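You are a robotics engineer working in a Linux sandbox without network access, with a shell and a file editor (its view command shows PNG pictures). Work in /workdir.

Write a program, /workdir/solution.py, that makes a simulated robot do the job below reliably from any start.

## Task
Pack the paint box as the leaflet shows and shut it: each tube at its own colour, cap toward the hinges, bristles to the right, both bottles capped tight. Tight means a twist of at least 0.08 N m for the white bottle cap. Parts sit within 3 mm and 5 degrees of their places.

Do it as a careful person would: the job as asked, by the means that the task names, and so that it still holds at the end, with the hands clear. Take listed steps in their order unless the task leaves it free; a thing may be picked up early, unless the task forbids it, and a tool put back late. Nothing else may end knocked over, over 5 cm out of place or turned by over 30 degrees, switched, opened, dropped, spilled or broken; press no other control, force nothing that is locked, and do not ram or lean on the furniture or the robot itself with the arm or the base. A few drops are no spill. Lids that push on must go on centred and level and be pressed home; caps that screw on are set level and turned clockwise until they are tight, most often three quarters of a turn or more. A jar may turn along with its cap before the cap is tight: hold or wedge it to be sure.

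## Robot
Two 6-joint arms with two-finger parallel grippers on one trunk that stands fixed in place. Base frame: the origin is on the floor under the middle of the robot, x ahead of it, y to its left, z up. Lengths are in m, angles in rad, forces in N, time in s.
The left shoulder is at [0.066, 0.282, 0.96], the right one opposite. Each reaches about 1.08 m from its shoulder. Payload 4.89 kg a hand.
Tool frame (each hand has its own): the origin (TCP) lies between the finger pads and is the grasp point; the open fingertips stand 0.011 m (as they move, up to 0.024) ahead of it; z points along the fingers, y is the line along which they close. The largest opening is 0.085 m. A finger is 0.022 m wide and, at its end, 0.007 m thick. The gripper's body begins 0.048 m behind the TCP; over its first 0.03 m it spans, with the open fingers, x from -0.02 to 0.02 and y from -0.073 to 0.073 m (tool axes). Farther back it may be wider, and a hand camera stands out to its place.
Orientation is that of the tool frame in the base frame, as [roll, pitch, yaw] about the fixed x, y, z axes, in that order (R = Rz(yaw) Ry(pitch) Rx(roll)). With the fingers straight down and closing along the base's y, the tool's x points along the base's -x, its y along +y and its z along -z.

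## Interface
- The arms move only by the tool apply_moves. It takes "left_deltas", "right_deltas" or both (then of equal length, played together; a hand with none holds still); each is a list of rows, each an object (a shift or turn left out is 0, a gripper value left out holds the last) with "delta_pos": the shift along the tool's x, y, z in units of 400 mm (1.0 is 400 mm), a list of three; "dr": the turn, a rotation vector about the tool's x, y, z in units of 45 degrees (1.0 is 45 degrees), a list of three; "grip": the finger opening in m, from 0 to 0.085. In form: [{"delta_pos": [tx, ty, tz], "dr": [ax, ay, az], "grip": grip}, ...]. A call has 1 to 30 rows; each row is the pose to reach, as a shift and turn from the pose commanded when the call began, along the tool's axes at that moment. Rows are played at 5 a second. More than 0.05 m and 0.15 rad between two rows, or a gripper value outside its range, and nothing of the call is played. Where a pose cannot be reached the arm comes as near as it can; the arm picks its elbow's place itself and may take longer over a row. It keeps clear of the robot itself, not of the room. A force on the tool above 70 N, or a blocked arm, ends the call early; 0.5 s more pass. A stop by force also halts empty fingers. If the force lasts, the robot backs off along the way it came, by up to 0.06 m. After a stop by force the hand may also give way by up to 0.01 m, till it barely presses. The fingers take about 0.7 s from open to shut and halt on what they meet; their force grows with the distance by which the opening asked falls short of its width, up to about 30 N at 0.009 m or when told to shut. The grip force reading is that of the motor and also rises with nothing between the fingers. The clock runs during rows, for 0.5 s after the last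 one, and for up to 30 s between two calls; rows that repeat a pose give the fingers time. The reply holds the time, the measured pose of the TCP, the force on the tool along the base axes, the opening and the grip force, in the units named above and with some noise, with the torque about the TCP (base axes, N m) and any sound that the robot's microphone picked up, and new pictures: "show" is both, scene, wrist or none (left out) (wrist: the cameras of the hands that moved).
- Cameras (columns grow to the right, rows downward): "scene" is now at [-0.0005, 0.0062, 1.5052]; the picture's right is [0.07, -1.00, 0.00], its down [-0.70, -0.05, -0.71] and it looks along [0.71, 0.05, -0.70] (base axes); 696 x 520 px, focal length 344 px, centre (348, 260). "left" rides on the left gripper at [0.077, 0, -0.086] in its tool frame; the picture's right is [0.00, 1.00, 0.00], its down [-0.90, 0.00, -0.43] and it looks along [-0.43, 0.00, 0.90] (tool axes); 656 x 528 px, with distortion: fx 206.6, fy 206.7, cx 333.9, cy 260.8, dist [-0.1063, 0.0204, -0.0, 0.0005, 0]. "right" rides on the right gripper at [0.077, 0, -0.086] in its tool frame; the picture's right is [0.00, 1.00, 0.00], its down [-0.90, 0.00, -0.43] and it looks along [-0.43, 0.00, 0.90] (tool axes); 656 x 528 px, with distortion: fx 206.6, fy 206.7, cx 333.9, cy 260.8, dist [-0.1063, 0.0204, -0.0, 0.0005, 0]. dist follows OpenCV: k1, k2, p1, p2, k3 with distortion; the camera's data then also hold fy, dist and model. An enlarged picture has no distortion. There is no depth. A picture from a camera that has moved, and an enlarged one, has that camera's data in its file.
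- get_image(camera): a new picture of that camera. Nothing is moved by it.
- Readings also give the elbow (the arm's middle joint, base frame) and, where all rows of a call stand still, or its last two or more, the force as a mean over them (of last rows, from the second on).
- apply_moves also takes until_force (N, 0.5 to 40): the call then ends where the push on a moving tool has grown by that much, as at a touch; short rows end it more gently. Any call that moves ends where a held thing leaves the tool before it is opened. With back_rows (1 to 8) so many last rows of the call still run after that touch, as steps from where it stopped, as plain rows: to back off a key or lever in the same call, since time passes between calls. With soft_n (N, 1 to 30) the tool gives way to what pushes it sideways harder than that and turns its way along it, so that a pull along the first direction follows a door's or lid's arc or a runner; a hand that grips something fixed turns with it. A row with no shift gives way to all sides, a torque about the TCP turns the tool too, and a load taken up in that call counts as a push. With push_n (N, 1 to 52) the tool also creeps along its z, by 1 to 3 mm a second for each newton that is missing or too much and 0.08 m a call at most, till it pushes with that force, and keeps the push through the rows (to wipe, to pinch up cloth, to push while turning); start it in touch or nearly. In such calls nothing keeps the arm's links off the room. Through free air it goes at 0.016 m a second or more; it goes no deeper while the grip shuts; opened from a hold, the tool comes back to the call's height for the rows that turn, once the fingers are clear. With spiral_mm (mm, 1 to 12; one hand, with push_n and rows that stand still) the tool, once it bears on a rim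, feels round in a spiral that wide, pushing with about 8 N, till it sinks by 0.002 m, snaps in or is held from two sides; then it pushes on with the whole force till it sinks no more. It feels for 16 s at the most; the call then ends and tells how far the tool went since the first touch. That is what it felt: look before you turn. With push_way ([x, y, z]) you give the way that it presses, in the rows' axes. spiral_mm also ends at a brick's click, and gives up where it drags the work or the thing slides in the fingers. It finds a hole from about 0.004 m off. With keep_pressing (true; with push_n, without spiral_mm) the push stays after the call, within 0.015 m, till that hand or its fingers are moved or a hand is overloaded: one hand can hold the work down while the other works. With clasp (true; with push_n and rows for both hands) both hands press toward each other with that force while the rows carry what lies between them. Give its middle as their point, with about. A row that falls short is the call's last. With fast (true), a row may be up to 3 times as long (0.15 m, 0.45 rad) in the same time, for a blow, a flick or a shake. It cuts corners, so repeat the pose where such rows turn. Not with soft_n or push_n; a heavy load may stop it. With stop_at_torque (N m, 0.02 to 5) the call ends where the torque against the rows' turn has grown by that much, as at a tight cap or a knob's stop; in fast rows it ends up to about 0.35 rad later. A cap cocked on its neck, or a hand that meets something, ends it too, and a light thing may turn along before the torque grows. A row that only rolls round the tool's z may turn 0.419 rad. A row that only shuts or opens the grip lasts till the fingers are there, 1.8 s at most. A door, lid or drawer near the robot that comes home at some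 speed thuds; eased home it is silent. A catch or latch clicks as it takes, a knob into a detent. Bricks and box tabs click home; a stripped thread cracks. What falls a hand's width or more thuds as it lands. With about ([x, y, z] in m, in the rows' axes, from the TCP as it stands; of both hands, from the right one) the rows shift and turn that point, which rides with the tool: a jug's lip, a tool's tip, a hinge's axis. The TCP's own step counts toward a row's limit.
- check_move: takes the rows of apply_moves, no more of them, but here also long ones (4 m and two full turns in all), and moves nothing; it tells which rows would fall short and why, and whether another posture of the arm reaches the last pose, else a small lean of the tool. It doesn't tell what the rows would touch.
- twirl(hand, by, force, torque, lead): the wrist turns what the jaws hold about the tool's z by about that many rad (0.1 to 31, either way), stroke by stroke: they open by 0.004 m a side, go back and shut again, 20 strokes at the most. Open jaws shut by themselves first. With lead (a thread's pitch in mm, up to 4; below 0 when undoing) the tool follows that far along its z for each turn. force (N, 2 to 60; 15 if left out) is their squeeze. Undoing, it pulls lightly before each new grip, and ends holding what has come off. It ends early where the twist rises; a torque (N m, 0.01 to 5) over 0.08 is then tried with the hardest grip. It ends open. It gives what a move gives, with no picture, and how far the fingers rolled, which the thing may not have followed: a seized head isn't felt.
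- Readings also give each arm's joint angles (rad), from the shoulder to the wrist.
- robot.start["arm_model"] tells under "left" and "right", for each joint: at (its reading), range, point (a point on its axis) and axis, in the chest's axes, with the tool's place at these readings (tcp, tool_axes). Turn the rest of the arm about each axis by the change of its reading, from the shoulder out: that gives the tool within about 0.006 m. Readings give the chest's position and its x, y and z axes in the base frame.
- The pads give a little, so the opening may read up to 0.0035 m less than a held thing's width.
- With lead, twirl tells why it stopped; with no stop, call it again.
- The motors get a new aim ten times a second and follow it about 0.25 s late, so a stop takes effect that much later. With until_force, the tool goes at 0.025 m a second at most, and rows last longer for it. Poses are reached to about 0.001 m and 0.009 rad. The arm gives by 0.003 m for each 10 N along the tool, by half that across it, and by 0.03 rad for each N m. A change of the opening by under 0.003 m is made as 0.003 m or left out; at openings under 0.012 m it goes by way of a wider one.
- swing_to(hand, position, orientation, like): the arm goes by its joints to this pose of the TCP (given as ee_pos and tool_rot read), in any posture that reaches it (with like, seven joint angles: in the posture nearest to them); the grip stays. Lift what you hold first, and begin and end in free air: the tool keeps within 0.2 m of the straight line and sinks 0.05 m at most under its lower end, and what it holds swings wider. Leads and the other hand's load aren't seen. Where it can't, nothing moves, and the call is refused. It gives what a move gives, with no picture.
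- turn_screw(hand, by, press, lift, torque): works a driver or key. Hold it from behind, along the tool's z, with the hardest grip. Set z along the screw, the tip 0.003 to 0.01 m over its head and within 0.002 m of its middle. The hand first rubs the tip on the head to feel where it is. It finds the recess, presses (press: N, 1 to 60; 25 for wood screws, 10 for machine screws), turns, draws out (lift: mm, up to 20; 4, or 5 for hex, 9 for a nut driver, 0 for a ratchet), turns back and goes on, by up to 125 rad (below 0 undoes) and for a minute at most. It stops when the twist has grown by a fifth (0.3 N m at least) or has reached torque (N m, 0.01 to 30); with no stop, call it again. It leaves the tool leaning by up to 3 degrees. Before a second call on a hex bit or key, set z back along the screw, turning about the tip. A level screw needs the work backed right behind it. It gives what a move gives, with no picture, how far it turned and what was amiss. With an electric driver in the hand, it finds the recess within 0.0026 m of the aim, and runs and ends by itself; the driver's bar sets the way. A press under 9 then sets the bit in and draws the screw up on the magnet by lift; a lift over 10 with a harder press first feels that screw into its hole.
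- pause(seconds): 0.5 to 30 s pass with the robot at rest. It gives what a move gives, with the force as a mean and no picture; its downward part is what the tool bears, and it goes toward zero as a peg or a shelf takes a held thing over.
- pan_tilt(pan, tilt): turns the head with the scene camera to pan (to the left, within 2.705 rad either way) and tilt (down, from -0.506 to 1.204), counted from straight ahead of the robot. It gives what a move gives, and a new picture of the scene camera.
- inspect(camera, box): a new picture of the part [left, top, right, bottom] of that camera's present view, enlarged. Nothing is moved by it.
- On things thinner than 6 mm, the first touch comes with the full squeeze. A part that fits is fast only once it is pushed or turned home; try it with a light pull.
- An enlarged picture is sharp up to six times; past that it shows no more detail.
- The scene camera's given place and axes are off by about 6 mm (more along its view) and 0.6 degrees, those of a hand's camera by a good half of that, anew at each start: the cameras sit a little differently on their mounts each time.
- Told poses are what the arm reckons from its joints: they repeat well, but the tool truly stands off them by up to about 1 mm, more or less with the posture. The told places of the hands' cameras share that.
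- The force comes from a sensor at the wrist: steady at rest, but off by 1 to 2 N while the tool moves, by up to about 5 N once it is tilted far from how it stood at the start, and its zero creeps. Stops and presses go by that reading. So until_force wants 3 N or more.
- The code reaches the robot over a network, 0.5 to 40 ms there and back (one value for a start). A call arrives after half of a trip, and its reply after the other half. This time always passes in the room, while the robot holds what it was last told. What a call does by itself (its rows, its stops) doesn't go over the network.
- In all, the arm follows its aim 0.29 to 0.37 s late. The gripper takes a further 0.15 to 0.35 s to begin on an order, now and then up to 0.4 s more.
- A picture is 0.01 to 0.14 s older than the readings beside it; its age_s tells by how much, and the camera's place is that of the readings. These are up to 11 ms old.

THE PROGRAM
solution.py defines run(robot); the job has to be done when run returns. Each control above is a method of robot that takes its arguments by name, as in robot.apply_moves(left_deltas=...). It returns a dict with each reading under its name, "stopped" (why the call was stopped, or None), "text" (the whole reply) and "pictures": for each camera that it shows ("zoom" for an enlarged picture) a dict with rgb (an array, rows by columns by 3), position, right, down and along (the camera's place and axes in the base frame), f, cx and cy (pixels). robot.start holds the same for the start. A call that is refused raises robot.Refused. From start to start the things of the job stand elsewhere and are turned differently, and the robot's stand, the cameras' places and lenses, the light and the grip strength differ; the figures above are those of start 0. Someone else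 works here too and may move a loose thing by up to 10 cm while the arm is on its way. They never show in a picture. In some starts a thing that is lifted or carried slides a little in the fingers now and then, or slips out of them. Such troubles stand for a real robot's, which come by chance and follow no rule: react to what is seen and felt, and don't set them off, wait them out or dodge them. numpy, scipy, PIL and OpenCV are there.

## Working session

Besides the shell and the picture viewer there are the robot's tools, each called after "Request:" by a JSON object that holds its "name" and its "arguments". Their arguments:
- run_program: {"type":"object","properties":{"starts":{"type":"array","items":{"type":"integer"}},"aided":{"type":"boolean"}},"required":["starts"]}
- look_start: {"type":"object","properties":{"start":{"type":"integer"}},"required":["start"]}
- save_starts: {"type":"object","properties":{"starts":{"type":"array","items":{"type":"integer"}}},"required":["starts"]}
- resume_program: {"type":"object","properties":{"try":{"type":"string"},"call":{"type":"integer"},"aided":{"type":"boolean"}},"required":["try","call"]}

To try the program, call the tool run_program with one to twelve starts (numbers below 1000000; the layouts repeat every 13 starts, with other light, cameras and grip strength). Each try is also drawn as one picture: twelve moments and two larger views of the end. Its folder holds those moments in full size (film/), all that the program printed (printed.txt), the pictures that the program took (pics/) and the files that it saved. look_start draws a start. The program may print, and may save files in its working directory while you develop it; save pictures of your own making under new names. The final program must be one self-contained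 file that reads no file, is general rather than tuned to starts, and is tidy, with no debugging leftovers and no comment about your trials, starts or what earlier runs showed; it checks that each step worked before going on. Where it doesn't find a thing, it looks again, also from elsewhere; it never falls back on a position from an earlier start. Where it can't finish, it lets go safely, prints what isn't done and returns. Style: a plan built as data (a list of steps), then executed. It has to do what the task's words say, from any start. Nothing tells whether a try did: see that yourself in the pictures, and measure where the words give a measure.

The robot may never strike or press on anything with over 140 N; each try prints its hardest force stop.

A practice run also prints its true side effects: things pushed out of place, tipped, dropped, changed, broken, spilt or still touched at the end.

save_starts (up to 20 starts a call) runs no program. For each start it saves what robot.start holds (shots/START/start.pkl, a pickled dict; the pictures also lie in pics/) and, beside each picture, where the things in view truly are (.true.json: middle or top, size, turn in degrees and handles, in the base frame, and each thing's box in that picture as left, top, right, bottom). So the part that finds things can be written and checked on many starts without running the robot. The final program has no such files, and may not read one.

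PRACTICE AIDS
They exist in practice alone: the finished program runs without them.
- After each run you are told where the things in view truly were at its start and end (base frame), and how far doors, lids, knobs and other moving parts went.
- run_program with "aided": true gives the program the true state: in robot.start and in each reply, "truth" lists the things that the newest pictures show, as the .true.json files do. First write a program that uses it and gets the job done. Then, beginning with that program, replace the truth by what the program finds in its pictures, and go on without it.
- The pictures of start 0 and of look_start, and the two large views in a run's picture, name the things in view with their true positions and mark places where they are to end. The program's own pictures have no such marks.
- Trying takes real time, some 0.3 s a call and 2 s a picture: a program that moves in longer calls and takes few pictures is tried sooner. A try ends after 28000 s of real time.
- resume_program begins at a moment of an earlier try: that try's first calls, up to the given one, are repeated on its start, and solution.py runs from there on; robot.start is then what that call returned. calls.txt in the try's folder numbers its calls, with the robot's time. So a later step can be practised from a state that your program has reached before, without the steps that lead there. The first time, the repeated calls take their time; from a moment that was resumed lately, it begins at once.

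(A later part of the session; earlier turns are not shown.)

```bash
cd /workdir && cat src/30_vision.py src/35_search.py
```

```text
# ---------------------------------------------------------------------------------- pictures

def tints(rgb):
    """Colours as brightness, red over green and green over blue, all as logarithms."""
    return np.log(rgb.astype(np.float32) + 10) @ np.float32([[0.35, 1, 0], [0.45, -1, 1], [0.2, 0, -1]])


class View:
    """An enlarged picture with its camera, and with what hides things in it."""

    def __init__(self, picture, camera, screens=()):
        self.rgb, self.camera, self.screens = picture['rgb'], camera, list(screens)
        self.f, self.centre = picture['f'], np.array([picture['cx'], picture['cy']]) - 0.5
        self.size = np.array(self.rgb.shape[1::-1])
        self.tints = tints(cv2.GaussianBlur(self.rgb, (0, 0), 0.8))
        self.tones = cv2.GaussianBlur(np.sqrt(self.rgb.astype(np.float32) + 4), (0, 0), 0.9)

    def project(self, points, camera=None):
        local = apply(inv(self.camera if camera is None else camera), points)
        return local[..., :2] / np.maximum(local[..., 2:], 1e-3) * self.f + self.centre

    def rays(self, pixels):
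        flat = (np.asarray(pixels, float) - self.centre) / self.f
        return np.concatenate([flat, np.ones_like(flat[..., :1])], axis=-1) @ self.camera[:3, :3].T

    def lift(self, pixels, height):
        """Where the rays through these pixels come down to a height."""
        rays = self.rays(pixels)
        return self.camera[:3, 3] + rays * (height - self.camera[2, 3]) / np.minimum(rays[..., 2:], -1e-3)

    def inside(self, pixels, border=3):
        return np.all((pixels > border) & (pixels < self.size - 1 - border), axis=-1)

    def among(self, things):
        """The same view, with these shapes as further screens."""
        view = copy.copy(self)
        view.screens = self.screens + list(things)
        return view

    def open_to(self, points):
        """Which points are in the picture and behind none of its screens."""
        free = self.inside(self.project(points))
        for shape, T in self.screens:
            if free.any():
                eye = apply(inv(T), self.camera[:3, 3])
                free[free] = shape.cast(eye, apply(inv(T), points[free]) - eye)[0] > 0.997
        return free

    def uncovered(self, things):
        """A mask of the picture that is 0 on and just round these shapes, and 1 elsewhere."""
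        mask = np.ones(self.rgb.shape[:2], np.float32)
        for shape, T in things:
            for solid in shape.solids:
                corners = np.clip(self.project(apply(T, solid.corners)), -9000, 9000)
                cv2.fillConvexPoly(mask, cv2.convexHull(np.int32(corners.round())), 0)
        return cv2.erode(mask, np.ones((5, 5)))


def sample(image, pixels):
    pixels = pixels.astype(np.float32)
    return cv2.remap(image, pixels[..., 0], pixels[..., 1], cv2.INTER_LINEAR, borderMode=cv2.BORDER_REPLICATE)


def outline(view, shape, T, most=1200):
    """The edge points of a shape that should show in a view: their indices, pixels, normals in the picture and worth.

    A crease is worth less than a silhouette, and nothing if it is too close to one to be told from it.
    """
    eye = apply(inv(T), view.camera[:3, 3])
    rays = shape.points - eye
    face_a, face_b = np.sum(rays * shape.side_a, axis=1) < 0, np.sum(rays * shape.side_b, axis=1) < 0
    index = np.flatnonzero((face_a != face_b) | (face_a & shape.crease))
    index = index[view.inside(view.project(apply(T, shape.points[index])))]
    index = index[::1 + len(index) // (3 * most)]
    if len(index) == 0:
        return index, np.zeros((0, 2)), np.zeros((0, 2)), np.zeros(0)
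    rays, across = rays[index], unit(np.cross(rays[index], shape.tangents[index]))
    length = np.linalg.norm(rays, axis=1)
    beside = [rays + across * step for size in (0.25 * MM, 3.5 * length[:, None] / view.f) for step in (size, -size)]
    reach, which, normal = (np.stack(np.split(found, 4)) for found in shape.cast(eye, np.vstack(beside)))
    depth = (np.minimum(reach[:2], 9) - 1) * length
    colours = np.array([solid.colour for solid in shape.solids] + ['nothing'])[which]
    crease = (colours[0] != colours[1]) | (np.sum(normal[0] * normal[1], axis=1) < 0.88)
    silhouette = np.abs(depth[0] - depth[1]) > 3 * MM
    keep = (depth.min(0) > -2.5 * MM) & (depth.max(0) > -0.6 * MM) & (silhouette | crease & (which.min(0) >= 0))
    if keep.any():
        keep[keep] = view.open_to(apply(T, shape.points[index[keep]]))
    index = index[keep]
    pixels = view.project(apply(T, shape.points[index]))
    along = unit(view.project(apply(T, shape.points[index] + shape.tangents[index] * MM)) - pixels)
    return index, pixels, along[:, ::-1] * (1, -1), np.where(silhouette, 1.0, 0.6)[keep]


def evened(shape, index, worth):
    """The worth of edge points, raised for those that run in a direction in which few do."""
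    ways = np.abs(shape.tangents[index]).argmax(1)
    return worth / np.sqrt(np.bincount(ways, worth)[ways])


def match(view, shape, T, reach):
    """Pair a shape's edge points with the nearest clear edges of a view, up to `reach` m away."""
    index, pixels, normals, worth = outline(view, shape, T)
    if len(index) == 0:
        return index, pixels, normals, worth, worth
    depth = apply(inv(view.camera) @ T, shape.points[index])[:, 2]
    span = max(2.5, reach * view.f / np.median(depth))
    steps = np.arange(-np.ceil(span) - 2, np.ceil(span) + 3)
    line = pixels[:, None] + steps[:, None] * normals[:, None]
    aside = normals[:, None, ::-1] * (1.5, -1.5)
    tones = (sample(view.tones, line) + sample(view.tones, line + aside) + sample(view.tones, line - aside)) / 3
    slope = np.linalg.norm(tones[:, 2:] - tones[:, :-2], axis=2) / 2
    peak = (slope[:, 1:-1] >= slope[:, :-2]) & (slope[:, 1:-1] > slope[:, 2:])
    merit = peak * np.sqrt(slope[:, 1:-1]) * np.exp(-0.7 * (steps[2:-2] / span) ** 2)
    best, rows = merit.argmax(1) + 1, np.arange(len(index))
    before, top, after = (slope[rows, best + k] for k in (-1, 0, 1))
    offset = steps[best + 1] + np.clip(0.5 * (before - after) / np.minimum(before - 2 * top + after, -1e-6), -1, 1)
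    strength = top ** 2 / (top ** 2 + 0.25 ** 2) * (merit.max(1) > 0)
    return index, pixels + offset[:, None] * normals, normals, worth, strength


def likeliest(views, shape, T, frame, spans):
    """The pose near T at which a shape's outline meets the most edges, within spans along and about a frame's axes."""
    lever = np.linalg.norm(apply(inv(frame) @ T, shape.corners), axis=1).max()
    steps = np.repeat([0.6 * MM, 0.8 * MM / lever], 3)
    counts = np.minimum(np.array(spans) // steps, 16).astype(int)
    grid = np.array(list(itertools.product(*[np.linspace(-1, 1, 2 * count + 1) * (count > 0) for count in counts])))
    turns, shifts = Rotation.from_rotvec(grid[:, 3:] * spans[3:]).as_matrix(), grid[:, None, :3] * spans[:3]
    score = np.zeros(len(grid))
    for view in views:
        index, _, normals, worth = outline(view, shape, T)
        if len(index):
            worth, few = evened(shape, index, worth), slice(None, None, 1 + len(index) // 160)
            moved = apply(frame, apply(inv(frame) @ T, shape.points[index[few]]) @ turns.transpose(0, 2, 1) + shifts)
            pixels, across = view.project(moved), normals[few] * max(1.0, 0.4 * MM * view.f / gap(view.camera, T)[0])
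            for rows in np.array_split(np.arange(len(grid)), 1 + len(grid) // 9000):
                rise = sample(view.tones, pixels[rows] + across) - sample(view.tones, pixels[rows] - across)
                rise = np.einsum('ijk,ijk->ij', rise, rise)
                score[rows] += rise / (rise + 1) @ worth[few]
    best = np.argmax(score * (1 - 0.06 * np.sum(grid ** 2, axis=1)) - 1e-9 * np.abs(grid).sum(1))
    return frame @ nudge(grid[best] * spans) @ inv(frame) @ T


def sight_planes(view, shape, T, reach):
    """A shape's edge points, the planes through the camera and the edges seen near them, and their weights."""
    index, pixels, normals, worth, strength = match(view, shape, T, reach)
    planes = unit(np.c_[normals, -np.sum(normals * (pixels - view.centre), axis=1) / view.f])
    return shape.points[index], planes, worth * strength


def robust_step(slopes, misses, weights, reach, x, doubt):
    """One Gauss-Newton step that pays little heed to edges far off, with x held to zero within its doubt."""
    weights = weights / (1 + (misses / (0.5 * reach)) ** 2) ** 2 / (0.6 * MM) ** 2
    stiffness = slopes.T @ (slopes * weights[:, None]) + np.diag(np.square(doubt, dtype=float) ** -1)
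    return x - np.linalg.solve(stiffness, slopes.T @ (misses * weights) + x / np.square(doubt))


def fit(views, shape, T, doubt, reach, axes=np.eye(3)):
    """The pose near T at which a shape's outline lies on the views' edges.

    doubt tells how far T may be off along and about the given axes; edges are first sought within reach.
    """
    anchor = pose(T[:3, 3], axes)
    local, x = inv(anchor) @ T, np.zeros(6)
    for reach in np.geomspace(reach, 0.6 * MM, 2 + int(np.log(reach / (0.6 * MM)) / 0.45)):
        points, planes, levels, weights = [], [], [], []
        for view in views:
            seen, normals, weight = sight_planes(view, shape, anchor @ nudge(x) @ local, reach)
            camera = inv(anchor) @ view.camera
            points.append(apply(local, seen))
            planes.append(normals @ camera[:3, :3].T)
            levels.append(planes[-1] @ camera[:3, 3])
            weights.append(weight)
        points, planes, levels, weights = map(np.concatenate, (points, planes, levels, weights))
        for _ in range(4):
            moved = apply(nudge(x), points)
            slopes = np.c_[planes, np.cross(moved - x[:3], planes)]
            x = robust_step(slopes, np.sum(moved * planes, axis=1) - levels, weights, reach, x, doubt)
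    return anchor @ nudge(x) @ local


BOX_SPANS = [20 * MM, 20 * MM, 0, 0, 0, 2.5 * DEG]


def calibrate(views, pads, box):
    """Where a camera sits on its hand, from its views of the box and one of the finger pads."""
    fingers = pad_shape(pads.opening)
    sights = [(view, BOX.shape, 0.1, 0.01) for view in views] + [(pads, fingers, 1.0, 0.0015)]
    doubt = np.r_[0.02, 0.02, 0.001, 0.001, 0.001, 0.1, 0.004, 0.004, 0.007, 0.007, 0.007, 0.007]

    def placed(view, x):
        return view.tool if view is pads else box @ nudge(x[:6])

    def misses(x):
        return np.concatenate([np.sum(apply(inv(view.tool @ MOUNT @ nudge(x[6:])) @ placed(view, x), points) * planes, axis=1)
                               for view, points, planes, _ in pairs])

    offsets = np.mgrid[-4:5:4, -4:5:4, -12:13:4].reshape(3, -1).T * MM @ MOUNT[:3, :3].T
    trials = [fit([pads], fingers, pads.tool @ shift(*offset), [0.005] * 3 + [1e-5] * 3, 2.5 * MM) for offset in offsets]
    seeming = max(trials, key=lambda T: support([pads], fingers, T))
    x = np.r_[np.zeros(6), six_of(inv(MOUNT) @ inv(seeming) @ pads.tool @ MOUNT)]
    for view in views:
        view.camera = view.tool @ MOUNT @ nudge(x[6:])
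    box = likeliest(views, BOX.shape, box, box, BOX_SPANS)
    for reach in np.array([5, 4, 3, 2.5, 2, 1.5, 1, 0.7, 0.6]) * MM:
        pairs = []
        for view, shape, worth, farthest in sights:
            view.camera = view.tool @ MOUNT @ nudge(x[6:])
            points, planes, weights = sight_planes(view, shape, placed(view, x), min(reach, farthest))
            pairs.append((view, points, planes, weights * worth))
        for _ in range(3):
            now = misses(x)
            slopes = np.stack([(misses(x + 1e-6 * way) - now) / 1e-6 for way in np.eye(12)], axis=1)
            x = robust_step(slopes, now, np.concatenate([pair[3] for pair in pairs]), reach, x, doubt)
    return MOUNT @ nudge(x[6:])


def surface_tints(view, shape, T, most=400):
    """The colours that a view shows on a shape's faces, with the names of the colours due there."""
    pixels = view.project(apply(T, shape.corners))
    low, high = np.maximum(pixels.min(0), 0), np.minimum(pixels.max(0), view.size)
    if np.any(high <= low):
        return np.zeros((0, 3)), np.zeros(0, str)
    step = max(1.0, np.sqrt(np.prod(high - low) / (4 * most)))
    pixels = np.mgrid[low[0]:high[0]:step, low[1]:high[1]:step].reshape(2, -1).T
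    eye, rays = view.camera[:3, 3], view.rays(pixels)
    reach, which, normal = shape.cast(apply(inv(T), eye), rays @ T[:3, :3])
    keep = (which >= 0) & (np.sum(normal * unit(rays @ T[:3, :3]), axis=1) < -0.35)
    keep[keep] = view.open_to(eye + rays[keep] * reach[keep, None])
    columns, rows = pixels[keep].round().astype(int).T
    names = np.array([solid.colour for solid in shape.solids])[which[keep]]
    outward = np.sum(normal[keep] * apply(inv(T), eye + rays[keep] * reach[keep, None]), axis=1) > 0
    return view.tints[rows, columns], np.where((names == 'steel') & outward, 'mirror', names)


def edges_borne(views, shape, T, known=()):
    """The worth of each edge point that a shape should show at a pose, and from 0 to 1 how well the views show it.

    Points that fall on the outlines of known things tell nothing, and are left out.
    """
    borne = []
    for view, others in itertools.zip_longest(views, known):
        index, pixels, normals, worth, strength = match(view, shape, T, 0.6 * MM)
        points = apply(T, shape.points[index])
        miss, scale = np.linalg.norm(view.project(points) - pixels, axis=1), view.f / gap(view.camera, T)[0]
        strength = strength / (1 + (miss / max(0.9, 0.45 * MM * scale)) ** 4)
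        telling = np.ones(len(index), bool)
        if others is not None:
            apart = (view.project(points)[:, None] - others[0]) / scale
            telling = ~np.any((np.abs(normals @ others[1].T) > 0.9) & (np.linalg.norm(apart, axis=2) < 3.5 * MM)
                              & (np.abs(np.sum(apart * others[1], axis=2)) < 1.5 * MM), axis=1)
        borne.append((index[telling], worth[telling], strength[telling]))
    return map(np.concatenate, zip(*borne))


def outlines(view, things):
    """The pixels and normals of the edges that these things should show in a view."""
    return [np.vstack(column) for column in zip(*[outline(view, shape, T)[1:3] for shape, T in things])]


def support(views, shape, T, known=()):
    """From 0 to 1, how well the views show a shape's edges at a pose."""
    index, worth, strength = edges_borne(views, shape, T, known)
    worth = evened(shape, index, worth) if len(index) else worth
    return worth @ strength / (worth.sum() + 1.5)


def explained(views, shape, T):
    """How many of the views' edges a shape explains at a pose, bold ones twice, less a fine for those that are not there."""
    _, worth, strength = edges_borne(views, shape, T)
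    return worth @ (strength + strength / (6 - 5 * strength) - 0.6)


# ---------------------------------------------------------------------------------- finding things

PAINTS = {'white': (0.42, 0.03, 0.02), 'yellow': (0.05, 0.17, 1.14), 'ochre': (0, 0.28, 0.5),
          'orange': (-0.24, 0.76, 0.48), 'crimson': (-0.34, 0.78, -0.1), 'violet': (-0.36, 0.34, -0.55),
          'blue': (-0.5, -0.42, -0.48), 'umber': (-0.55, 0.25, 0.16)}
TINTS = {**PAINTS, 'mat': (-0.1, 0, 0), 'label': (0.1, 0.06, 0.07), 'black': (-1.0, 0.04, 0.01),
         'amber': (-0.75, 0.43, 0.43), 'beech': (-0.15, 0.23, 0.28), 'walnut': (-0.65, 0.27, 0.17),
         'bristle': (0.05, 0.14, 0.2), 'steel': (-0.2, 0.06, 0.08)}
EITHER = {'paint': list(PAINTS), 'mirror': ['steel', 'beech']}
MAT_GREY = np.float32([4.98, 0.02, 0.06])


def likeness(seen, colour):
    """From 0 to 1, how well tints (counted from the mat's grey) agree with a named colour."""
    if colour in EITHER:
        return np.max([likeness(seen, name) for name in EITHER[colour]], axis=0)
    due = np.float32(TINTS[colour])
    slack = np.r_[0.55 if colour in ('steel', 'label', 'beech') else 0.4, 0.07 + 0.3 * np.abs(due[1:])].astype(np.float32)
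    return 1 / (1 + 0.5 * np.sum(((seen - due) / slack) ** 2, axis=-1) ** 2 / 2)


def grade(views, shape, T, grey, paint='paint', known=()):
    """From 0 to 1, how well the views bear out a shape at a pose: by its edges, and by its colours."""
    agreement = {}
    for view in views:
        seen, names = surface_tints(view, shape, T)
        shadow = np.float32([0.5 * (gap(view.camera, T)[0] < 0.24), 0, 0])
        for name in set(names) - {'any'}:
            lit, shaded = (likeness(seen[names == name] - grey + lift, paint if name == 'paint' else name) for lift in (0, shadow))
            agreement.setdefault(name, []).extend(np.maximum(lit, shaded))
    if not agreement:
        return 0.0
    colour = np.average([np.mean(a) for a in agreement.values()], weights=[len(a) ** 0.5 for a in agreement.values()])
    return support(views, shape, T, known) * min(1.0, colour / 0.7)


@functools.lru_cache(maxsize=None)
def stencil(kind, lie):
    """What a thing shows from above: edge points with their directions, and face points with their colours."""
    T = kind.lies[lie][0]
    blank = {'rgb': np.zeros((500, 500, 3), np.uint8), 'f': 240 * 3 / kind.radius, 'cx': 250, 'cy': 250}
    view = View(blank, pose((0, 0, 3)) @ turn('x', np.pi))
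    index, _, normals, _ = outline(view, kind.shape, T)
    edges, angles = apply(T, kind.shape.points[index]), np.arctan2(-normals[:, 1], normals[:, 0])
    rays = view.rays(np.mgrid[0:500:4, 0:500:4].reshape(2, -1).T)
    reach, which, _ = kind.shape.cast(apply(inv(T), view.camera[:3, 3]), rays @ T[:3, :3])
    names = np.array([solid.colour for solid in kind.shape.solids] + ['any'])[which]
    faces = []
    for name in sorted(set(names) - {'any'}):
        points = view.camera[:3, 3] + rays[names == name] * reach[names == name, None]
        faces += [(points[i], name) for i in np.linspace(0, len(points) - 1, 16).astype(int)[2:-2]]
    groups = [np.flatnonzero((np.cos(2 * angles) > 0) == way) for way in (True, False)]
    share = (110 if kind is BOX else 44) / sum(len(group) ** 0.5 for group in groups)
    chosen = np.concatenate([group[scattered(edges[group], share * len(group) ** 0.5)] for group in groups])
    return edges[chosen], angles[chosen], faces


def scattered(points, count):
    """The indices of so many points that lie far apart."""
    chosen, nearest = [], np.full(len(points), np.inf)
    while len(chosen) < min(count, len(points)):
        chosen.append(int(nearest.argmax()))
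        nearest = np.minimum(nearest, np.linalg.norm(points - points[chosen[-1]], axis=1))
    return chosen


class Chart:
    """Views laid flat over a part of the table, as maps of their edges and colours at any height."""

    def __init__(self, views, low, high, cell, grey, level=MAT_TOP + 3 * MM):
        self.views, self.low, self.cell, self.grey, self.level = views, np.array(low), cell, grey, level
        self.size = np.ceil((np.array(high) - low) / cell).astype(int)
        self.flats, self.maps = [self.flatten(view) for view in views], {}

    def flatten(self, view):
        cells = np.mgrid[:2 * self.size[0], :2 * self.size[1]].transpose(1, 2, 0)
        points = np.dstack([self.low + cells * self.cell / 2, np.full(cells.shape[:2], self.level)])
        pixels = view.project(points)
        blur = 0.2 * self.cell * view.f / (view.camera[2, 3] - self.level)
        tones = sample(cv2.GaussianBlur(2 * view.tones - view.tones.mean(2, keepdims=True), (0, 0), blur), pixels)
        dx, dy = (cv2.Sobel(tones, -1, *order, scale=1 / 8) for order in ((0, 1), (1, 0)))
        xx, xy, yy = (np.sum(a * b, axis=2) for a, b in ((dx, dx), (dx, dy), (dy, dy)))
        slopes = [np.sqrt(np.maximum(xx * c * c + 2 * xy * c * s + yy * s * s, 0))
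                  for c, s in np.float32([(np.cos(a), np.sin(a)) for a in np.arange(8) * np.pi / 8])]
        layers = {'tints': sample(view.tints, pixels) - self.grey, 'pixels': pixels,
                  'seen': view.inside(pixels, 1) * sample(view.uncovered(view.screens), pixels)}
        crest, square = xx + yy, np.ones((3, 3))
        crest = crest > 0.7 * cv2.dilate(crest, square)
        for way in range(8):
            clear = crest * np.maximum(slopes[way] - 1.3 * slopes[way - 4], 0) ** 2
            layers[way] = cv2.blur(cv2.dilate(clear / (clear + 0.12), square), (3, 3))
        return layers

    def blank_out(self, things):
        """Leave out of later searches what these shapes cover."""
        for view, layers in zip(self.views, self.flats):
            layers['seen'] *= sample(view.uncovered(things), layers['pixels'])
        self.maps = {}

    def map(self, what, height):
        """How strongly each cell shows an edge in one of eight directions, or a named colour, as 0 to 255."""
        step = round((height - self.level) / (2 * self.cell))
        if (what, step) not in self.maps:
            total, seen = 0, 0
            for view, layers in zip(self.views, self.flats):
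                if what not in layers:
                    layers[what] = likeness(layers['tints'], what)
                above = view.camera[2, 3] - self.level
                scale = above / (above - step * 2 * self.cell)
                foot = (view.camera[:2, 3] - self.low) * 2 / self.cell * (1 - scale)
                warp = np.array([[2 * scale, 0, foot[1]], [0, 2 * scale, foot[0]]])
                strength, inside = (cv2.warpAffine(layers[name], warp, self.size[::-1], flags=cv2.WARP_INVERSE_MAP | 1)
                                    for name in (what, 'seen'))
                total, seen = total + strength * inside, seen + inside
            self.maps[what, step] = np.uint16(255 * total / np.maximum(seen, 1))
        return self.maps[what, step]

    def gather(self, marks, T):
        """For each cell, the mean of the maps under a thing's marks if it stood there."""
        total = np.zeros(self.size, np.uint16)
        points = apply(T, [point for point, _ in marks])
        for (i, j), height, (_, what) in zip(np.round(points[:, :2] / self.cell).astype(int), points[:, 2], marks):
            rows, columns = self.size - (abs(i), abs(j))
            if rows > 0 and columns > 0:
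                total[max(-i, 0):, max(-j, 0):][:rows, :columns] += self.map(what, height)[max(i, 0):, max(j, 0):][:rows, :columns]
        return total * np.float32(1 / 255 / len(marks))

    def search(self, kind, height, most, allowed=None):
        """The likeliest poses of a kind of thing that stands on a level at that height, with their scores.

        allowed tells for an array of places whether the thing's middle may be there.
        """
        found, places = [], self.low + self.cell * np.mgrid[:self.size[0], :self.size[1]].transpose(1, 2, 0)
        for lie, (resting, fold) in enumerate(kind.lies):
            edges, angles, faces = stencil(kind, lie)
            count = int(np.ceil(2 * np.pi / fold * kind.radius / (1.5 * self.cell))) if fold else 1
            best, yaws = np.zeros(self.size, np.float32), np.zeros(self.size, np.float32)
            for yaw in np.arange(count) * 2 * np.pi / max(fold, 1) / count:
                T = shift(z=height) @ turn('z', yaw)
                ways = np.round((angles + yaw) / (np.pi / 8)).astype(int) % 8
                score = self.gather(list(zip(edges, ways.tolist())), T) * self.gather(faces, T)
                np.putmask(yaws, score > best, yaw)
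                np.maximum(best, score, out=best)
            if allowed:
                best *= allowed(places)
            peaks = np.argwhere((best == cv2.dilate(best, np.ones((15, 15)))) & (best > 0.03))
            found += [(best[i, j], pose((*places[i, j], height)) @ turn('z', yaws[i, j]) @ resting)
                      for i, j in peaks[np.argsort(-best[tuple(peaks.T)])[:most]]]
        return sorted(found, key=lambda pair: -pair[0])


def name_paints(seen, paints):
    """Which of the paints each of these tints is, no paint twice."""
    distances = np.linalg.norm((np.array(seen)[:, None] - [PAINTS[paint] for paint in paints]) * (0.4, 1, 1), axis=2)
    return [paints[index] for index in linear_sum_assignment(distances ** 2)[1]]
```

```bash
cd /workdir && cat src/40_kin.py src/50_arm.py src/55_scene.py
```

```text
# ---------------------------------------------------------------------------------- the arms' reach

class Linkage:
    """An arm's joints for poses of its tool, with the elbow up and the wrist turned outward."""

    def __init__(self, model, chest):
        points, axes = np.array(model['point']), np.array(model['axis'])
        self.base, across = points[0] + chest, axes[1]

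        def planar(v):
            return np.linalg.norm(v - across * (v @ across))

        self.upper, self.fore = planar(points[3] - points[1]), planar(points[4] - points[3])
        wrist = points[6] + axes[6] * ((points[5] - points[6]) @ axes[6])
        self.offset = (wrist - points[0]) @ across
        self.knuckle = planar(wrist - points[4])
        self.tool = np.linalg.norm(wrist - model['tcp'])

    def solve(self, T):
        """For one pose or many: the reach to spare (negative where a joint forbids it), the wrist's roll,
        and the line of the links from the elbow to the gripper."""
        x, y, z, tcp = (T[..., :3, column] for column in range(4))
        wrist = tcp - self.tool * z
        flat = np.linalg.norm(wrist[..., :2] - self.base[:2], axis=-1)
        pan = np.arctan2(wrist[..., 1] - self.base[1], wrist[..., 0] - self.base[0])
        pan = pan - np.arcsin(self.offset / np.maximum(flat, 0.2))
        across = np.stack([-np.sin(pan), np.cos(pan), 0 * pan], axis=-1)
        outward = unit(np.cross(z, across))
        joint = wrist - self.offset * across - self.knuckle * outward
        length = np.linalg.norm(joint - self.base, axis=-1, keepdims=True)
        way = (joint - self.base) / length
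        along = np.clip((self.upper ** 2 - self.fore ** 2 + length ** 2) / (2 * length), 0, self.upper)
        elbow = self.base + way * along + np.cross(way, across) * np.sqrt(self.upper ** 2 - along ** 2)
        roll = np.arctan2(np.sum(outward * y, axis=-1), -np.sum(outward * x, axis=-1))
        allowed = (flat > 0.3) & (np.abs(roll) < 2.88) & (np.abs(np.sum(z * across, axis=-1)) < 0.93)
        housing = joint + self.offset * across
        links = np.stack([elbow - 0.025 * across, joint - 0.025 * across, housing, housing - 0.02 * outward, wrist, tcp - 0.2 * z], axis=-2)
        return np.where(allowed, self.upper + self.fore - length[..., 0], -1.0), roll, links


# ---------------------------------------------------------------------------------- moving an arm

class Trouble(Exception):
    """A step did not go as it should."""


class Rig:
    """The robot with its newest readings."""

    def __init__(self, robot):
        self.robot, self.state, self.lenses = robot, dict(robot.start), robot.start['pictures']
        self.arms = self.left, self.right = Arm(self, 'left'), Arm(self, 'right')
        self.left.other, self.right.other = self.right, self.left

    def call(self, control, **arguments):
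        try:
            reply = getattr(self.robot, control)(**arguments)
        except self.robot.Refused as refusal:
            raise Trouble(f'{control} was refused: {refusal}') from refusal
        self.state.update(reply)
        return reply


class Arm:
    def __init__(self, rig, name):
        self.rig, self.name = rig, name
        self.linkage = Linkage(rig.state['arm_model'][name], np.array(rig.state['chest position']))
        self.aim, self.mount = self.pose, MOUNT
        self.other = self.held = self.in_hand = self.held_width = None
        self.mishaps = 0

    def read(self, what):
        return np.array(self.rig.state[f'{self.name}_{what}'])

    @property
    def pose(self):
        return pose(self.read('ee_pos'), Rotation.from_euler('xyz', self.read('tool_rot')).as_matrix())

    @property
    def width(self):
        return float(self.read('gripper_width'))

    def hand(self):
        return hand_shape(round(self.width / MM)), self.pose

    def spare(self, T):
        return self.linkage.solve(T)[0]

    def between(self, A, B, step=0.045, swing=0.135):
        """Poses from A to B, round the way that the wrist's range allows."""
        (yaw_a, lean_a), (yaw_b, lean_b) = yaw_and_lean(A), yaw_and_lean(B)
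        change = (yaw_b - yaw_a + np.pi) % (2 * np.pi) - np.pi
        rolls = self.linkage.solve(np.array([A, B]))[1]
        change += 2 * np.pi * np.round((rolls[0] - rolls[1] - change) / (2 * np.pi))
        angle = np.hypot(change, np.linalg.norm(lean_b - lean_a)) * (1 + 0.3 * np.linalg.norm([lean_a, lean_b], axis=1).max())
        count = int(np.ceil(max(gap(A, B)[0] / step, angle / swing, 1)))
        return [tool_pose(A[:3, 3] + (B[:3, 3] - A[:3, 3]) * part, yaw_a + change * part, lean_a + (lean_b - lean_a) * part)
                for part in np.arange(1, count + 1) / count]

    def path(self, *poses, **limits):
        return [T for A, B in zip((self.aim,) + poses, poses) for T in self.between(A, B, **limits) + [B]]

    def rows(self, poses, grip=None):
        rows = []
        for T in poses:
            six = six_of(inv(self.aim) @ T)
            rows.append({'delta_pos': (six[:3] / 0.4).tolist(), 'dr': (six[3:] / (45 * DEG)).tolist()})
            if grip is not None:
                rows[-1]['grip'] = float(np.clip(grip, 0, OPEN))
        return rows

    def play(self, poses, grip=None, **options):
        """Run through poses; returns why the arm stopped early, or None."""
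        poses = list(poses)
        while poses:
            count = next((i for i, T in enumerate(poses[:30]) if gap(self.aim, T)[1] > 2.9), 30)
            part, poses = poses[:count], poses[count:]
            reply = self.rig.call('apply_moves', **{self.name + '_deltas': self.rows(part, grip)}, **options)
            if reply['stopped'] or gap(part[-1], self.pose)[0] > 0.012:
                self.aim = self.pose
                return reply['stopped'] or 'fell short'
            self.aim = part[-1]
        return None

    def move(self, *poses, grip=None, **options):
        """Go through poses in free air and come to rest."""
        stopped = self.play(self.path(*poses), grip, **options)
        if stopped:
            raise Trouble(f'the {self.name} arm was stopped: {stopped}')

    def steer(self, T, within=0.25 * MM):
        """Go to a pose close by and correct for the joints' friction."""
        self.move(T)
        for _ in range(3):
            off, askew = gap(self.pose, T)
            if max(off, 0.1 * askew) < within:
                break
            self.move(self.aim @ inv(self.pose) @ T)
        self.aim = T

    def feel(self, T, force=4, step=0.005):
        """Go slowly to a pose, or until something is touched; tells how far short of it the tool is."""
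        way = unit((T - self.aim)[:3, 3])
        self.play(self.path(T, step=step), until_force=force)
        return (T - self.pose)[:3, 3] @ way

    def press(self, T, force):
        """Shift sideways to over or under a pose, while pushing straight down."""
        level = pose((*T[:2, 3], self.aim[2, 3]), T[:3, :3])
        rows = self.rows(self.path(level, step=max(MM, gap(self.aim, level)[0] / 24)) + [level] * 2)
        self.rig.call('apply_moves', **{self.name + '_deltas': rows}, push_n=force, push_way=(-UP @ self.aim[:3, :3]).tolist())
        self.aim = pose((*T[:2, 3], self.pose[2, 3]), T[:3, :3])

    def jaws(self, opening):
        self.play([self.aim] * 2, opening)

    def twirl(self, **settings):
        reply = self.rig.call('twirl', hand=self.name, **settings)
        self.aim = self.pose
        return reply

    def look(self, points, margin=0.01):
        """An enlarged picture that holds these points."""
        local = apply(inv(self.pose @ self.mount), points)
        flat = np.vstack([(local[:, :2] + side * margin) / np.maximum(local[:, 2:], 0.03) for side in (-1, 1)])
        flat[:, 1] = np.minimum(flat[:, 1], 0.62)
        lens, square = self.rig.lenses[self.name], np.sum(flat ** 2, axis=1, keepdims=True)
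        size = np.array(lens['rgb'].shape[1::-1])
        pixels = flat * (1 + lens['dist'][0] * square + lens['dist'][1] * square ** 2) * lens['f'] + (lens['cx'], lens['cy'])
        low, high = np.clip([pixels.min(0), pixels.max(0)], 0, size)
        half = np.clip(np.max((high - low) / size), 1 / 6, 1) * size / 2
        middle = np.clip((low + high) / 2, half, size - half)
        box = np.round(np.r_[middle - half, middle + half]).astype(int).tolist()
        picture, tool = self.rig.call('inspect', camera=self.name, box=box)['pictures']['zoom'], self.pose
        view = View(picture, tool @ self.mount, [(finger_screen(round(self.width / MM)), tool), self.other.hand()])
        view.tool, view.opening = tool, round(self.width / MM, 1)
        return view


# ---------------------------------------------------------------------------------- what is where

# How far a pose may be off, along and about three axes, before it is fitted to pictures.
ANYHOW = [6 * MM, 6 * MM, 6 * MM, 15 * DEG, 15 * DEG, 10 * DEG]
RESTING = [3 * MM, 3 * MM, 1.5 * MM, 2 * DEG, 2 * DEG, 5 * DEG]
LYING = [3 * MM, 3 * MM, 0.25 * MM, 0.05 * DEG, 0.05 * DEG, 5 * DEG]
FLAT = [3 * MM, 3 * MM, 1 * MM, 0.03 * DEG, 0.03 * DEG, 1 * DEG]
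GRIPPED = [1 * MM, 1 * MM, 0.25 * MM, 0.3 * DEG, 0.1 * DEG, 0.3 * DEG]
SLID = [8 * MM, 1 * MM, 8 * MM, 0.5 * DEG, 15 * DEG, 0.5 * DEG]
HINGED = [0.05 * MM, 0.05 * MM, 0.05 * MM, 10 * DEG, 0.01 * DEG, 0.01 * DEG]
SEEN = 0.36


class Part:
    def __init__(self, kind, paint='paint'):
        self.kind, self.shape, self.paint = kind, kind.shape, paint
        self.pose, self.last_seen, self.searches = None, None, 0
        self.name = kind.name if paint == 'paint' else f'{paint} {kind.name}'

    def corners(self, T=None):
        return apply(self.pose if T is None else T, self.shape.corners)

    def lose(self):
        self.pose, self.last_seen = None, self.pose


class Scene:
    """The poses of the bench, the box and the parts, as last seen."""

    def __init__(self):
        self.bench = self.box = None
        self.lid, self.grey, self.mirages = 95 * DEG, MAT_GREY, []
        self.tubes = {paint: Part(TUBE, paint) for paint in PAINTS}
        self.bottles, self.caps, self.brushes = ([Part(kind) for _ in range(count)]
                                                 for kind, count in ((BOTTLE, 2), (CAP, 2), (BRUSH, 3)))
        self.bar, self.divider, self.dipper = Part(BAR), Part(DIVIDER), Part(DIPPER)
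        self.parts = [*self.tubes.values(), *self.bottles, *self.brushes, *self.caps, self.bar, self.divider, self.dipper]

    def case(self, box=None):
        box = self.box if box is None else box
        return [(BOX.shape, box), (LID, box @ hinged(self.lid))]

    def loose(self, *but):
        return [(part.shape, part.pose) for part in self.parts if part.pose is not None and part not in but]

    def things(self, *but):
        return [(BENCH, self.bench)] + self.case() + self.loose(*but)

    def within(self, frame, places, half, middle=(0, 0)):
        """Which places lie over a rectangle of a frame."""
        return np.all(np.abs((places[..., :2] - frame[:2, 3]) @ frame[:2, :2] - middle) < half, axis=-1)

    def in_box(self, T):
        return self.within(self.box, T[:3, 3], (0.16, 0.102)) and T[2, 3] < MAT_TOP + 0.065

    def move_box(self, box):
        """The box is now here, and so is what lies in it."""
        for part in self.parts:
            if part.pose is not None and self.in_box(part.pose):
                part.pose = box @ inv(self.box) @ part.pose
        self.box = box

    def find_bench(self, views):
        """Find the mat, and take its grey as the measure of all colours."""
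        found = Chart(views, *TABLE_CORNERS, 5 * MM, self.grey).search(MAT, TABLE_TOP, 1)
        if not found:
            raise Trouble('the mat is not in sight')
        T = found[0][1]
        self.bench = levelled(fit(views, MAT.shape, T @ turn('z', np.pi * (T[1, 0] > 0)), FLAT, 10 * MM), MAT_TOP)
        seen = np.vstack([surface_tints(view, MAT.shape, self.bench)[0] for view in views])
        self.grey = np.median(seen[likeness(seen - MAT_GREY, 'mat') > 0.3], axis=0) - np.float32(TINTS['mat'])

    def find_box(self, views):
        found = Chart(views, *TABLE_CORNERS, 5 * MM, self.grey).search(BOX, MAT_TOP, 3)
        if not found:
            raise Trouble('the box is not in sight')
        boxes = [fit(views, BOX.shape, T, FLAT, 8 * MM) for _, T in found]
        self.move_box(levelled(max(boxes, key=lambda T: grade(views, BOX.shape, T, self.grey)), MAT_TOP))

    def refit_box(self, views):
        """Follow the box by a small shift; tells whether it was still there."""
        def fitted(T):
            T = fit(views, BOX.shape, T, FLAT, 3 * MM)
            return support(views, BOX.shape, T), T

        views, level = [view.among(self.case()[1:] + self.loose()) for view in views], levelled(self.box, MAT_TOP)
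        mark, box = fitted(level)
        if mark < 0.55:
            mark, box = max((mark, box), fitted(likeliest(views, BOX.shape, level, level, BOX_SPANS)), key=lambda pair: pair[0])
        if mark > 0.4:
            self.move_box(box)
        return mark > 0.4

    def refit_lid(self, views):
        lid = fit(views, LID, self.box @ hinged(self.lid), HINGED, 8 * MM, self.box[:3, :3])
        self.lid = -six_of(inv(self.box) @ lid)[3]

    def squared(self, kind, T):
        """A round thing's pose, spun about its axis so that its y lies level or along the bench."""
        if not kind.round:
            return T
        y = np.cross(UP, T[:3, 2]) if np.hypot(*T[:2, 2]) > 0.1 else np.cross(T[:3, 2], self.bench[:3, 0])
        return pose(T[:3, 3], np.stack([np.cross(unit(y), T[:3, 2]), unit(y), T[:3, 2]], axis=1))

    def laid(self, kind, T):
        """The pose nearest to T at which a thing lies flat, and on the mat or the table if it is close to one."""
        T = self.squared(kind, T)
        resting, twin = max(((lie, twin) for lie, _ in kind.lies for twin in kind.twins),
                            key=lambda pair: pair[0][2, :3] @ (T @ pair[1])[2, :3])
        foot = T @ twin @ inv(resting)
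        height = min((MAT_TOP, TABLE_TOP), key=lambda level: abs(level - foot[2, 3]))
        height = height if abs(height - foot[2, 3]) < 4 * MM else foot[2, 3]
        flat = levelled(foot, height) @ resting
        return pose((*T[:2, 3], flat[2, 3]), flat[:3, :3])

    def grade(self, views, part, T, known=()):
        return grade(views, part.shape, T, self.grey, part.paint, known)

    def clear_views(self, views, part):
        return [view.among(self.case() + self.loose(part) + [(FIXTURES, self.bench)]) for view in views]

    def nearby(self, views, part, T, doubt):
        """The pose of a part that is within a few mm of T."""
        T = likeliest(views, part.shape, T, pose(T[:3, 3]), [8 * MM, 8 * MM, 0, 0, 0, 5 * DEG * (not part.kind.round)])
        return fit(views, part.shape, T, doubt, 1.5 * MM)

    def settled(self, views, part, T):
        """The grade and pose of a part that is about at T. It lies flat unless the views speak against that."""
        def best_fit(T):
            fits = [self.nearby(views, part, self.laid(part.kind, T), LYING), fit(views, part.shape, T, ANYHOW, 4 * MM),
                    fit(views, part.shape, self.nearby(views, part, T, RESTING), ANYHOW, 2 * MM)]
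            return fits[np.argmax([self.grade(views, part, U) * trust for U, trust in zip(fits, (1, 0.86, 0.86))])]

        views = self.clear_views(views, part)
        T = best_fit(T)
        if part.kind.round:
            T = max((T, best_fit(T @ OVERTURNED)), key=lambda U: explained(views, part.shape, U))
        return self.grade(views, part, T), self.squared(part.kind, T)

    def chart(self, views, low, high, *but):
        """A map of a piece of the table, without what is known to be there already."""
        chart = Chart(views, low, high, 2 * MM, self.grey)
        chart.blank_out(self.case() + self.loose(*but) + [(BACKDROP, self.bench)])
        return chart

    def candidates(self, chart, part, count=1):
        """Where things like this part seem to lie on the table, with their grades, the best first."""
        def on_mat(places):
            return self.within(self.bench, places, (0.445, 0.175))

        def on_table(places):
            return self.within(self.bench, places, (0.59, 0.35), (0, 0.095)) & ~self.within(self.bench, places, (0.42, 0.15))

        levels = [(MAT_TOP, on_mat), (TABLE_TOP, on_table)] + [(MAT_TOP + 0.012, on_mat)] * (part.kind is BRUSH)
        found = [pair for height, allowed in levels for pair in chart.search(part.kind, height, count + 10, allowed)]
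        found = sorted(found, key=lambda pair: -pair[0])[:2 * count + 14]
        return self.borne_out(chart.views, part, found + [(1.0, self.bench @ STAND)] * (part.kind is DIVIDER), RESTING)

    def best_way_round(self, views, part, T):
        """A round thing on its side looks much the same after a quarter turn; this tells which way it lies."""
        ways = [pose(T[:3, 3], turn('z', quarters * np.pi / 2)[:3, :3] @ T[:3, :3]) for quarters in range(4 if abs(T[2, 2]) < 0.5 else 1)]
        return max((self.nearby(views, part, way, LYING) for way in ways), key=lambda U: support(views, part.shape, U))

    def borne_out(self, views, part, found, doubt):
        """Fit and grade the poses that a search has found, and leave out those at which other things are."""
        views, graded, kept = self.clear_views(views, part), [], []
        others = self.case() + self.loose(part) + [(FIXTURES, self.bench), (MAT.shape, self.bench)]
        known = [outlines(view, others) for view in views]
        for score, T in found:
            T = self.best_way_round(views, part, T) if part.kind.round else T
            T = fit(views, part.shape, T, doubt, 3 * MM)
            flat = self.laid(part.kind, T)
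            T = flat if abs(flat[2, 3] - T[2, 3]) < 2 * MM and flat[2, :3] @ self.squared(part.kind, T)[2, :3] > np.cos(4 * DEG) else T
            trust = score ** 0.2 * (1 if self.within(self.bench, T[:3, 3], (0.445, 0.175)) else 0.8)
            trust *= 0.6 ** sum(kind is part.kind and gap(T, U)[0] < 0.015 for kind, U in self.mirages)
            trust *= 0.8 if part.kind.round and T[2, 2] < 0.5 else 1
            if room(part.shape, T, self.things(part)[1:]) > -3.5 * MM:
                graded.append((self.grade(views, part, T, known), trust, self.squared(part.kind, T)))
        for mark, _, T in sorted(graded, key=lambda entry: -entry[0] * entry[1]):
            if room(part.shape, T, [(part.shape, U) for _, U in kept]) > 1 * MM:
                kept.append((mark, T))
        return kept

    def find_near(self, views, part, place):
        """Find a part that has fallen or been moved, on the table or on any level of the box."""
        chart = Chart(views, place[:2] - 0.14 - part.kind.radius, place[:2] + 0.14 + part.kind.radius, 2 * MM, self.grey)
        chart.blank_out([(BACKDROP, self.bench)])
        found = [pair for height in MAT_TOP + np.array([-12, 0, 6, 12, 18, 26, 34]) * MM
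                 for pair in chart.search(part.kind, height, 6)]
        known = [other.pose for other in self.parts if other.kind is part.kind and other.pose is not None]
        found = [(score, T) for score, T in found if all(gap(T, U)[0] > 0.008 for U in known)]
        graded = self.borne_out(views, part, sorted(found, key=lambda pair: -pair[0])[:30], ANYHOW)
        part.pose = next((T for mark, T in graded if mark > SEEN), None)

    def find_parts(self, views):
        """Find all parts whose places are not known, the plainest kinds first."""
        chart = self.chart(views, *TABLE_CORNERS)
        for kind in (TUBE, BOTTLE, BRUSH, CAP, BAR, DIVIDER, DIPPER):
            missing = [part for part in self.parts if part.kind is kind and part.pose is None]
            if not missing:
                continue
            poses = [T for mark, T in self.candidates(chart, Part(kind), len(missing))[:len(missing)] if mark > 0.2]
            if kind is TUBE and poses:
                paints = name_paints([self.paint_of(views, T) for T in poses], [part.paint for part in missing])
                missing = [self.tubes[paint] for paint in paints]
            for part, T in zip(missing, poses):
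                part.pose = T
            chart.blank_out([(kind.shape, T) for T in poses] + [(REST, self.bench)] * (kind is BRUSH))

    def paint_of(self, views, T):
        seen, names = map(np.concatenate, zip(*[surface_tints(view.among(self.case()), TUBE.shape, T) for view in views]))
        return np.median(seen[names == 'paint'], axis=0) - self.grey
```

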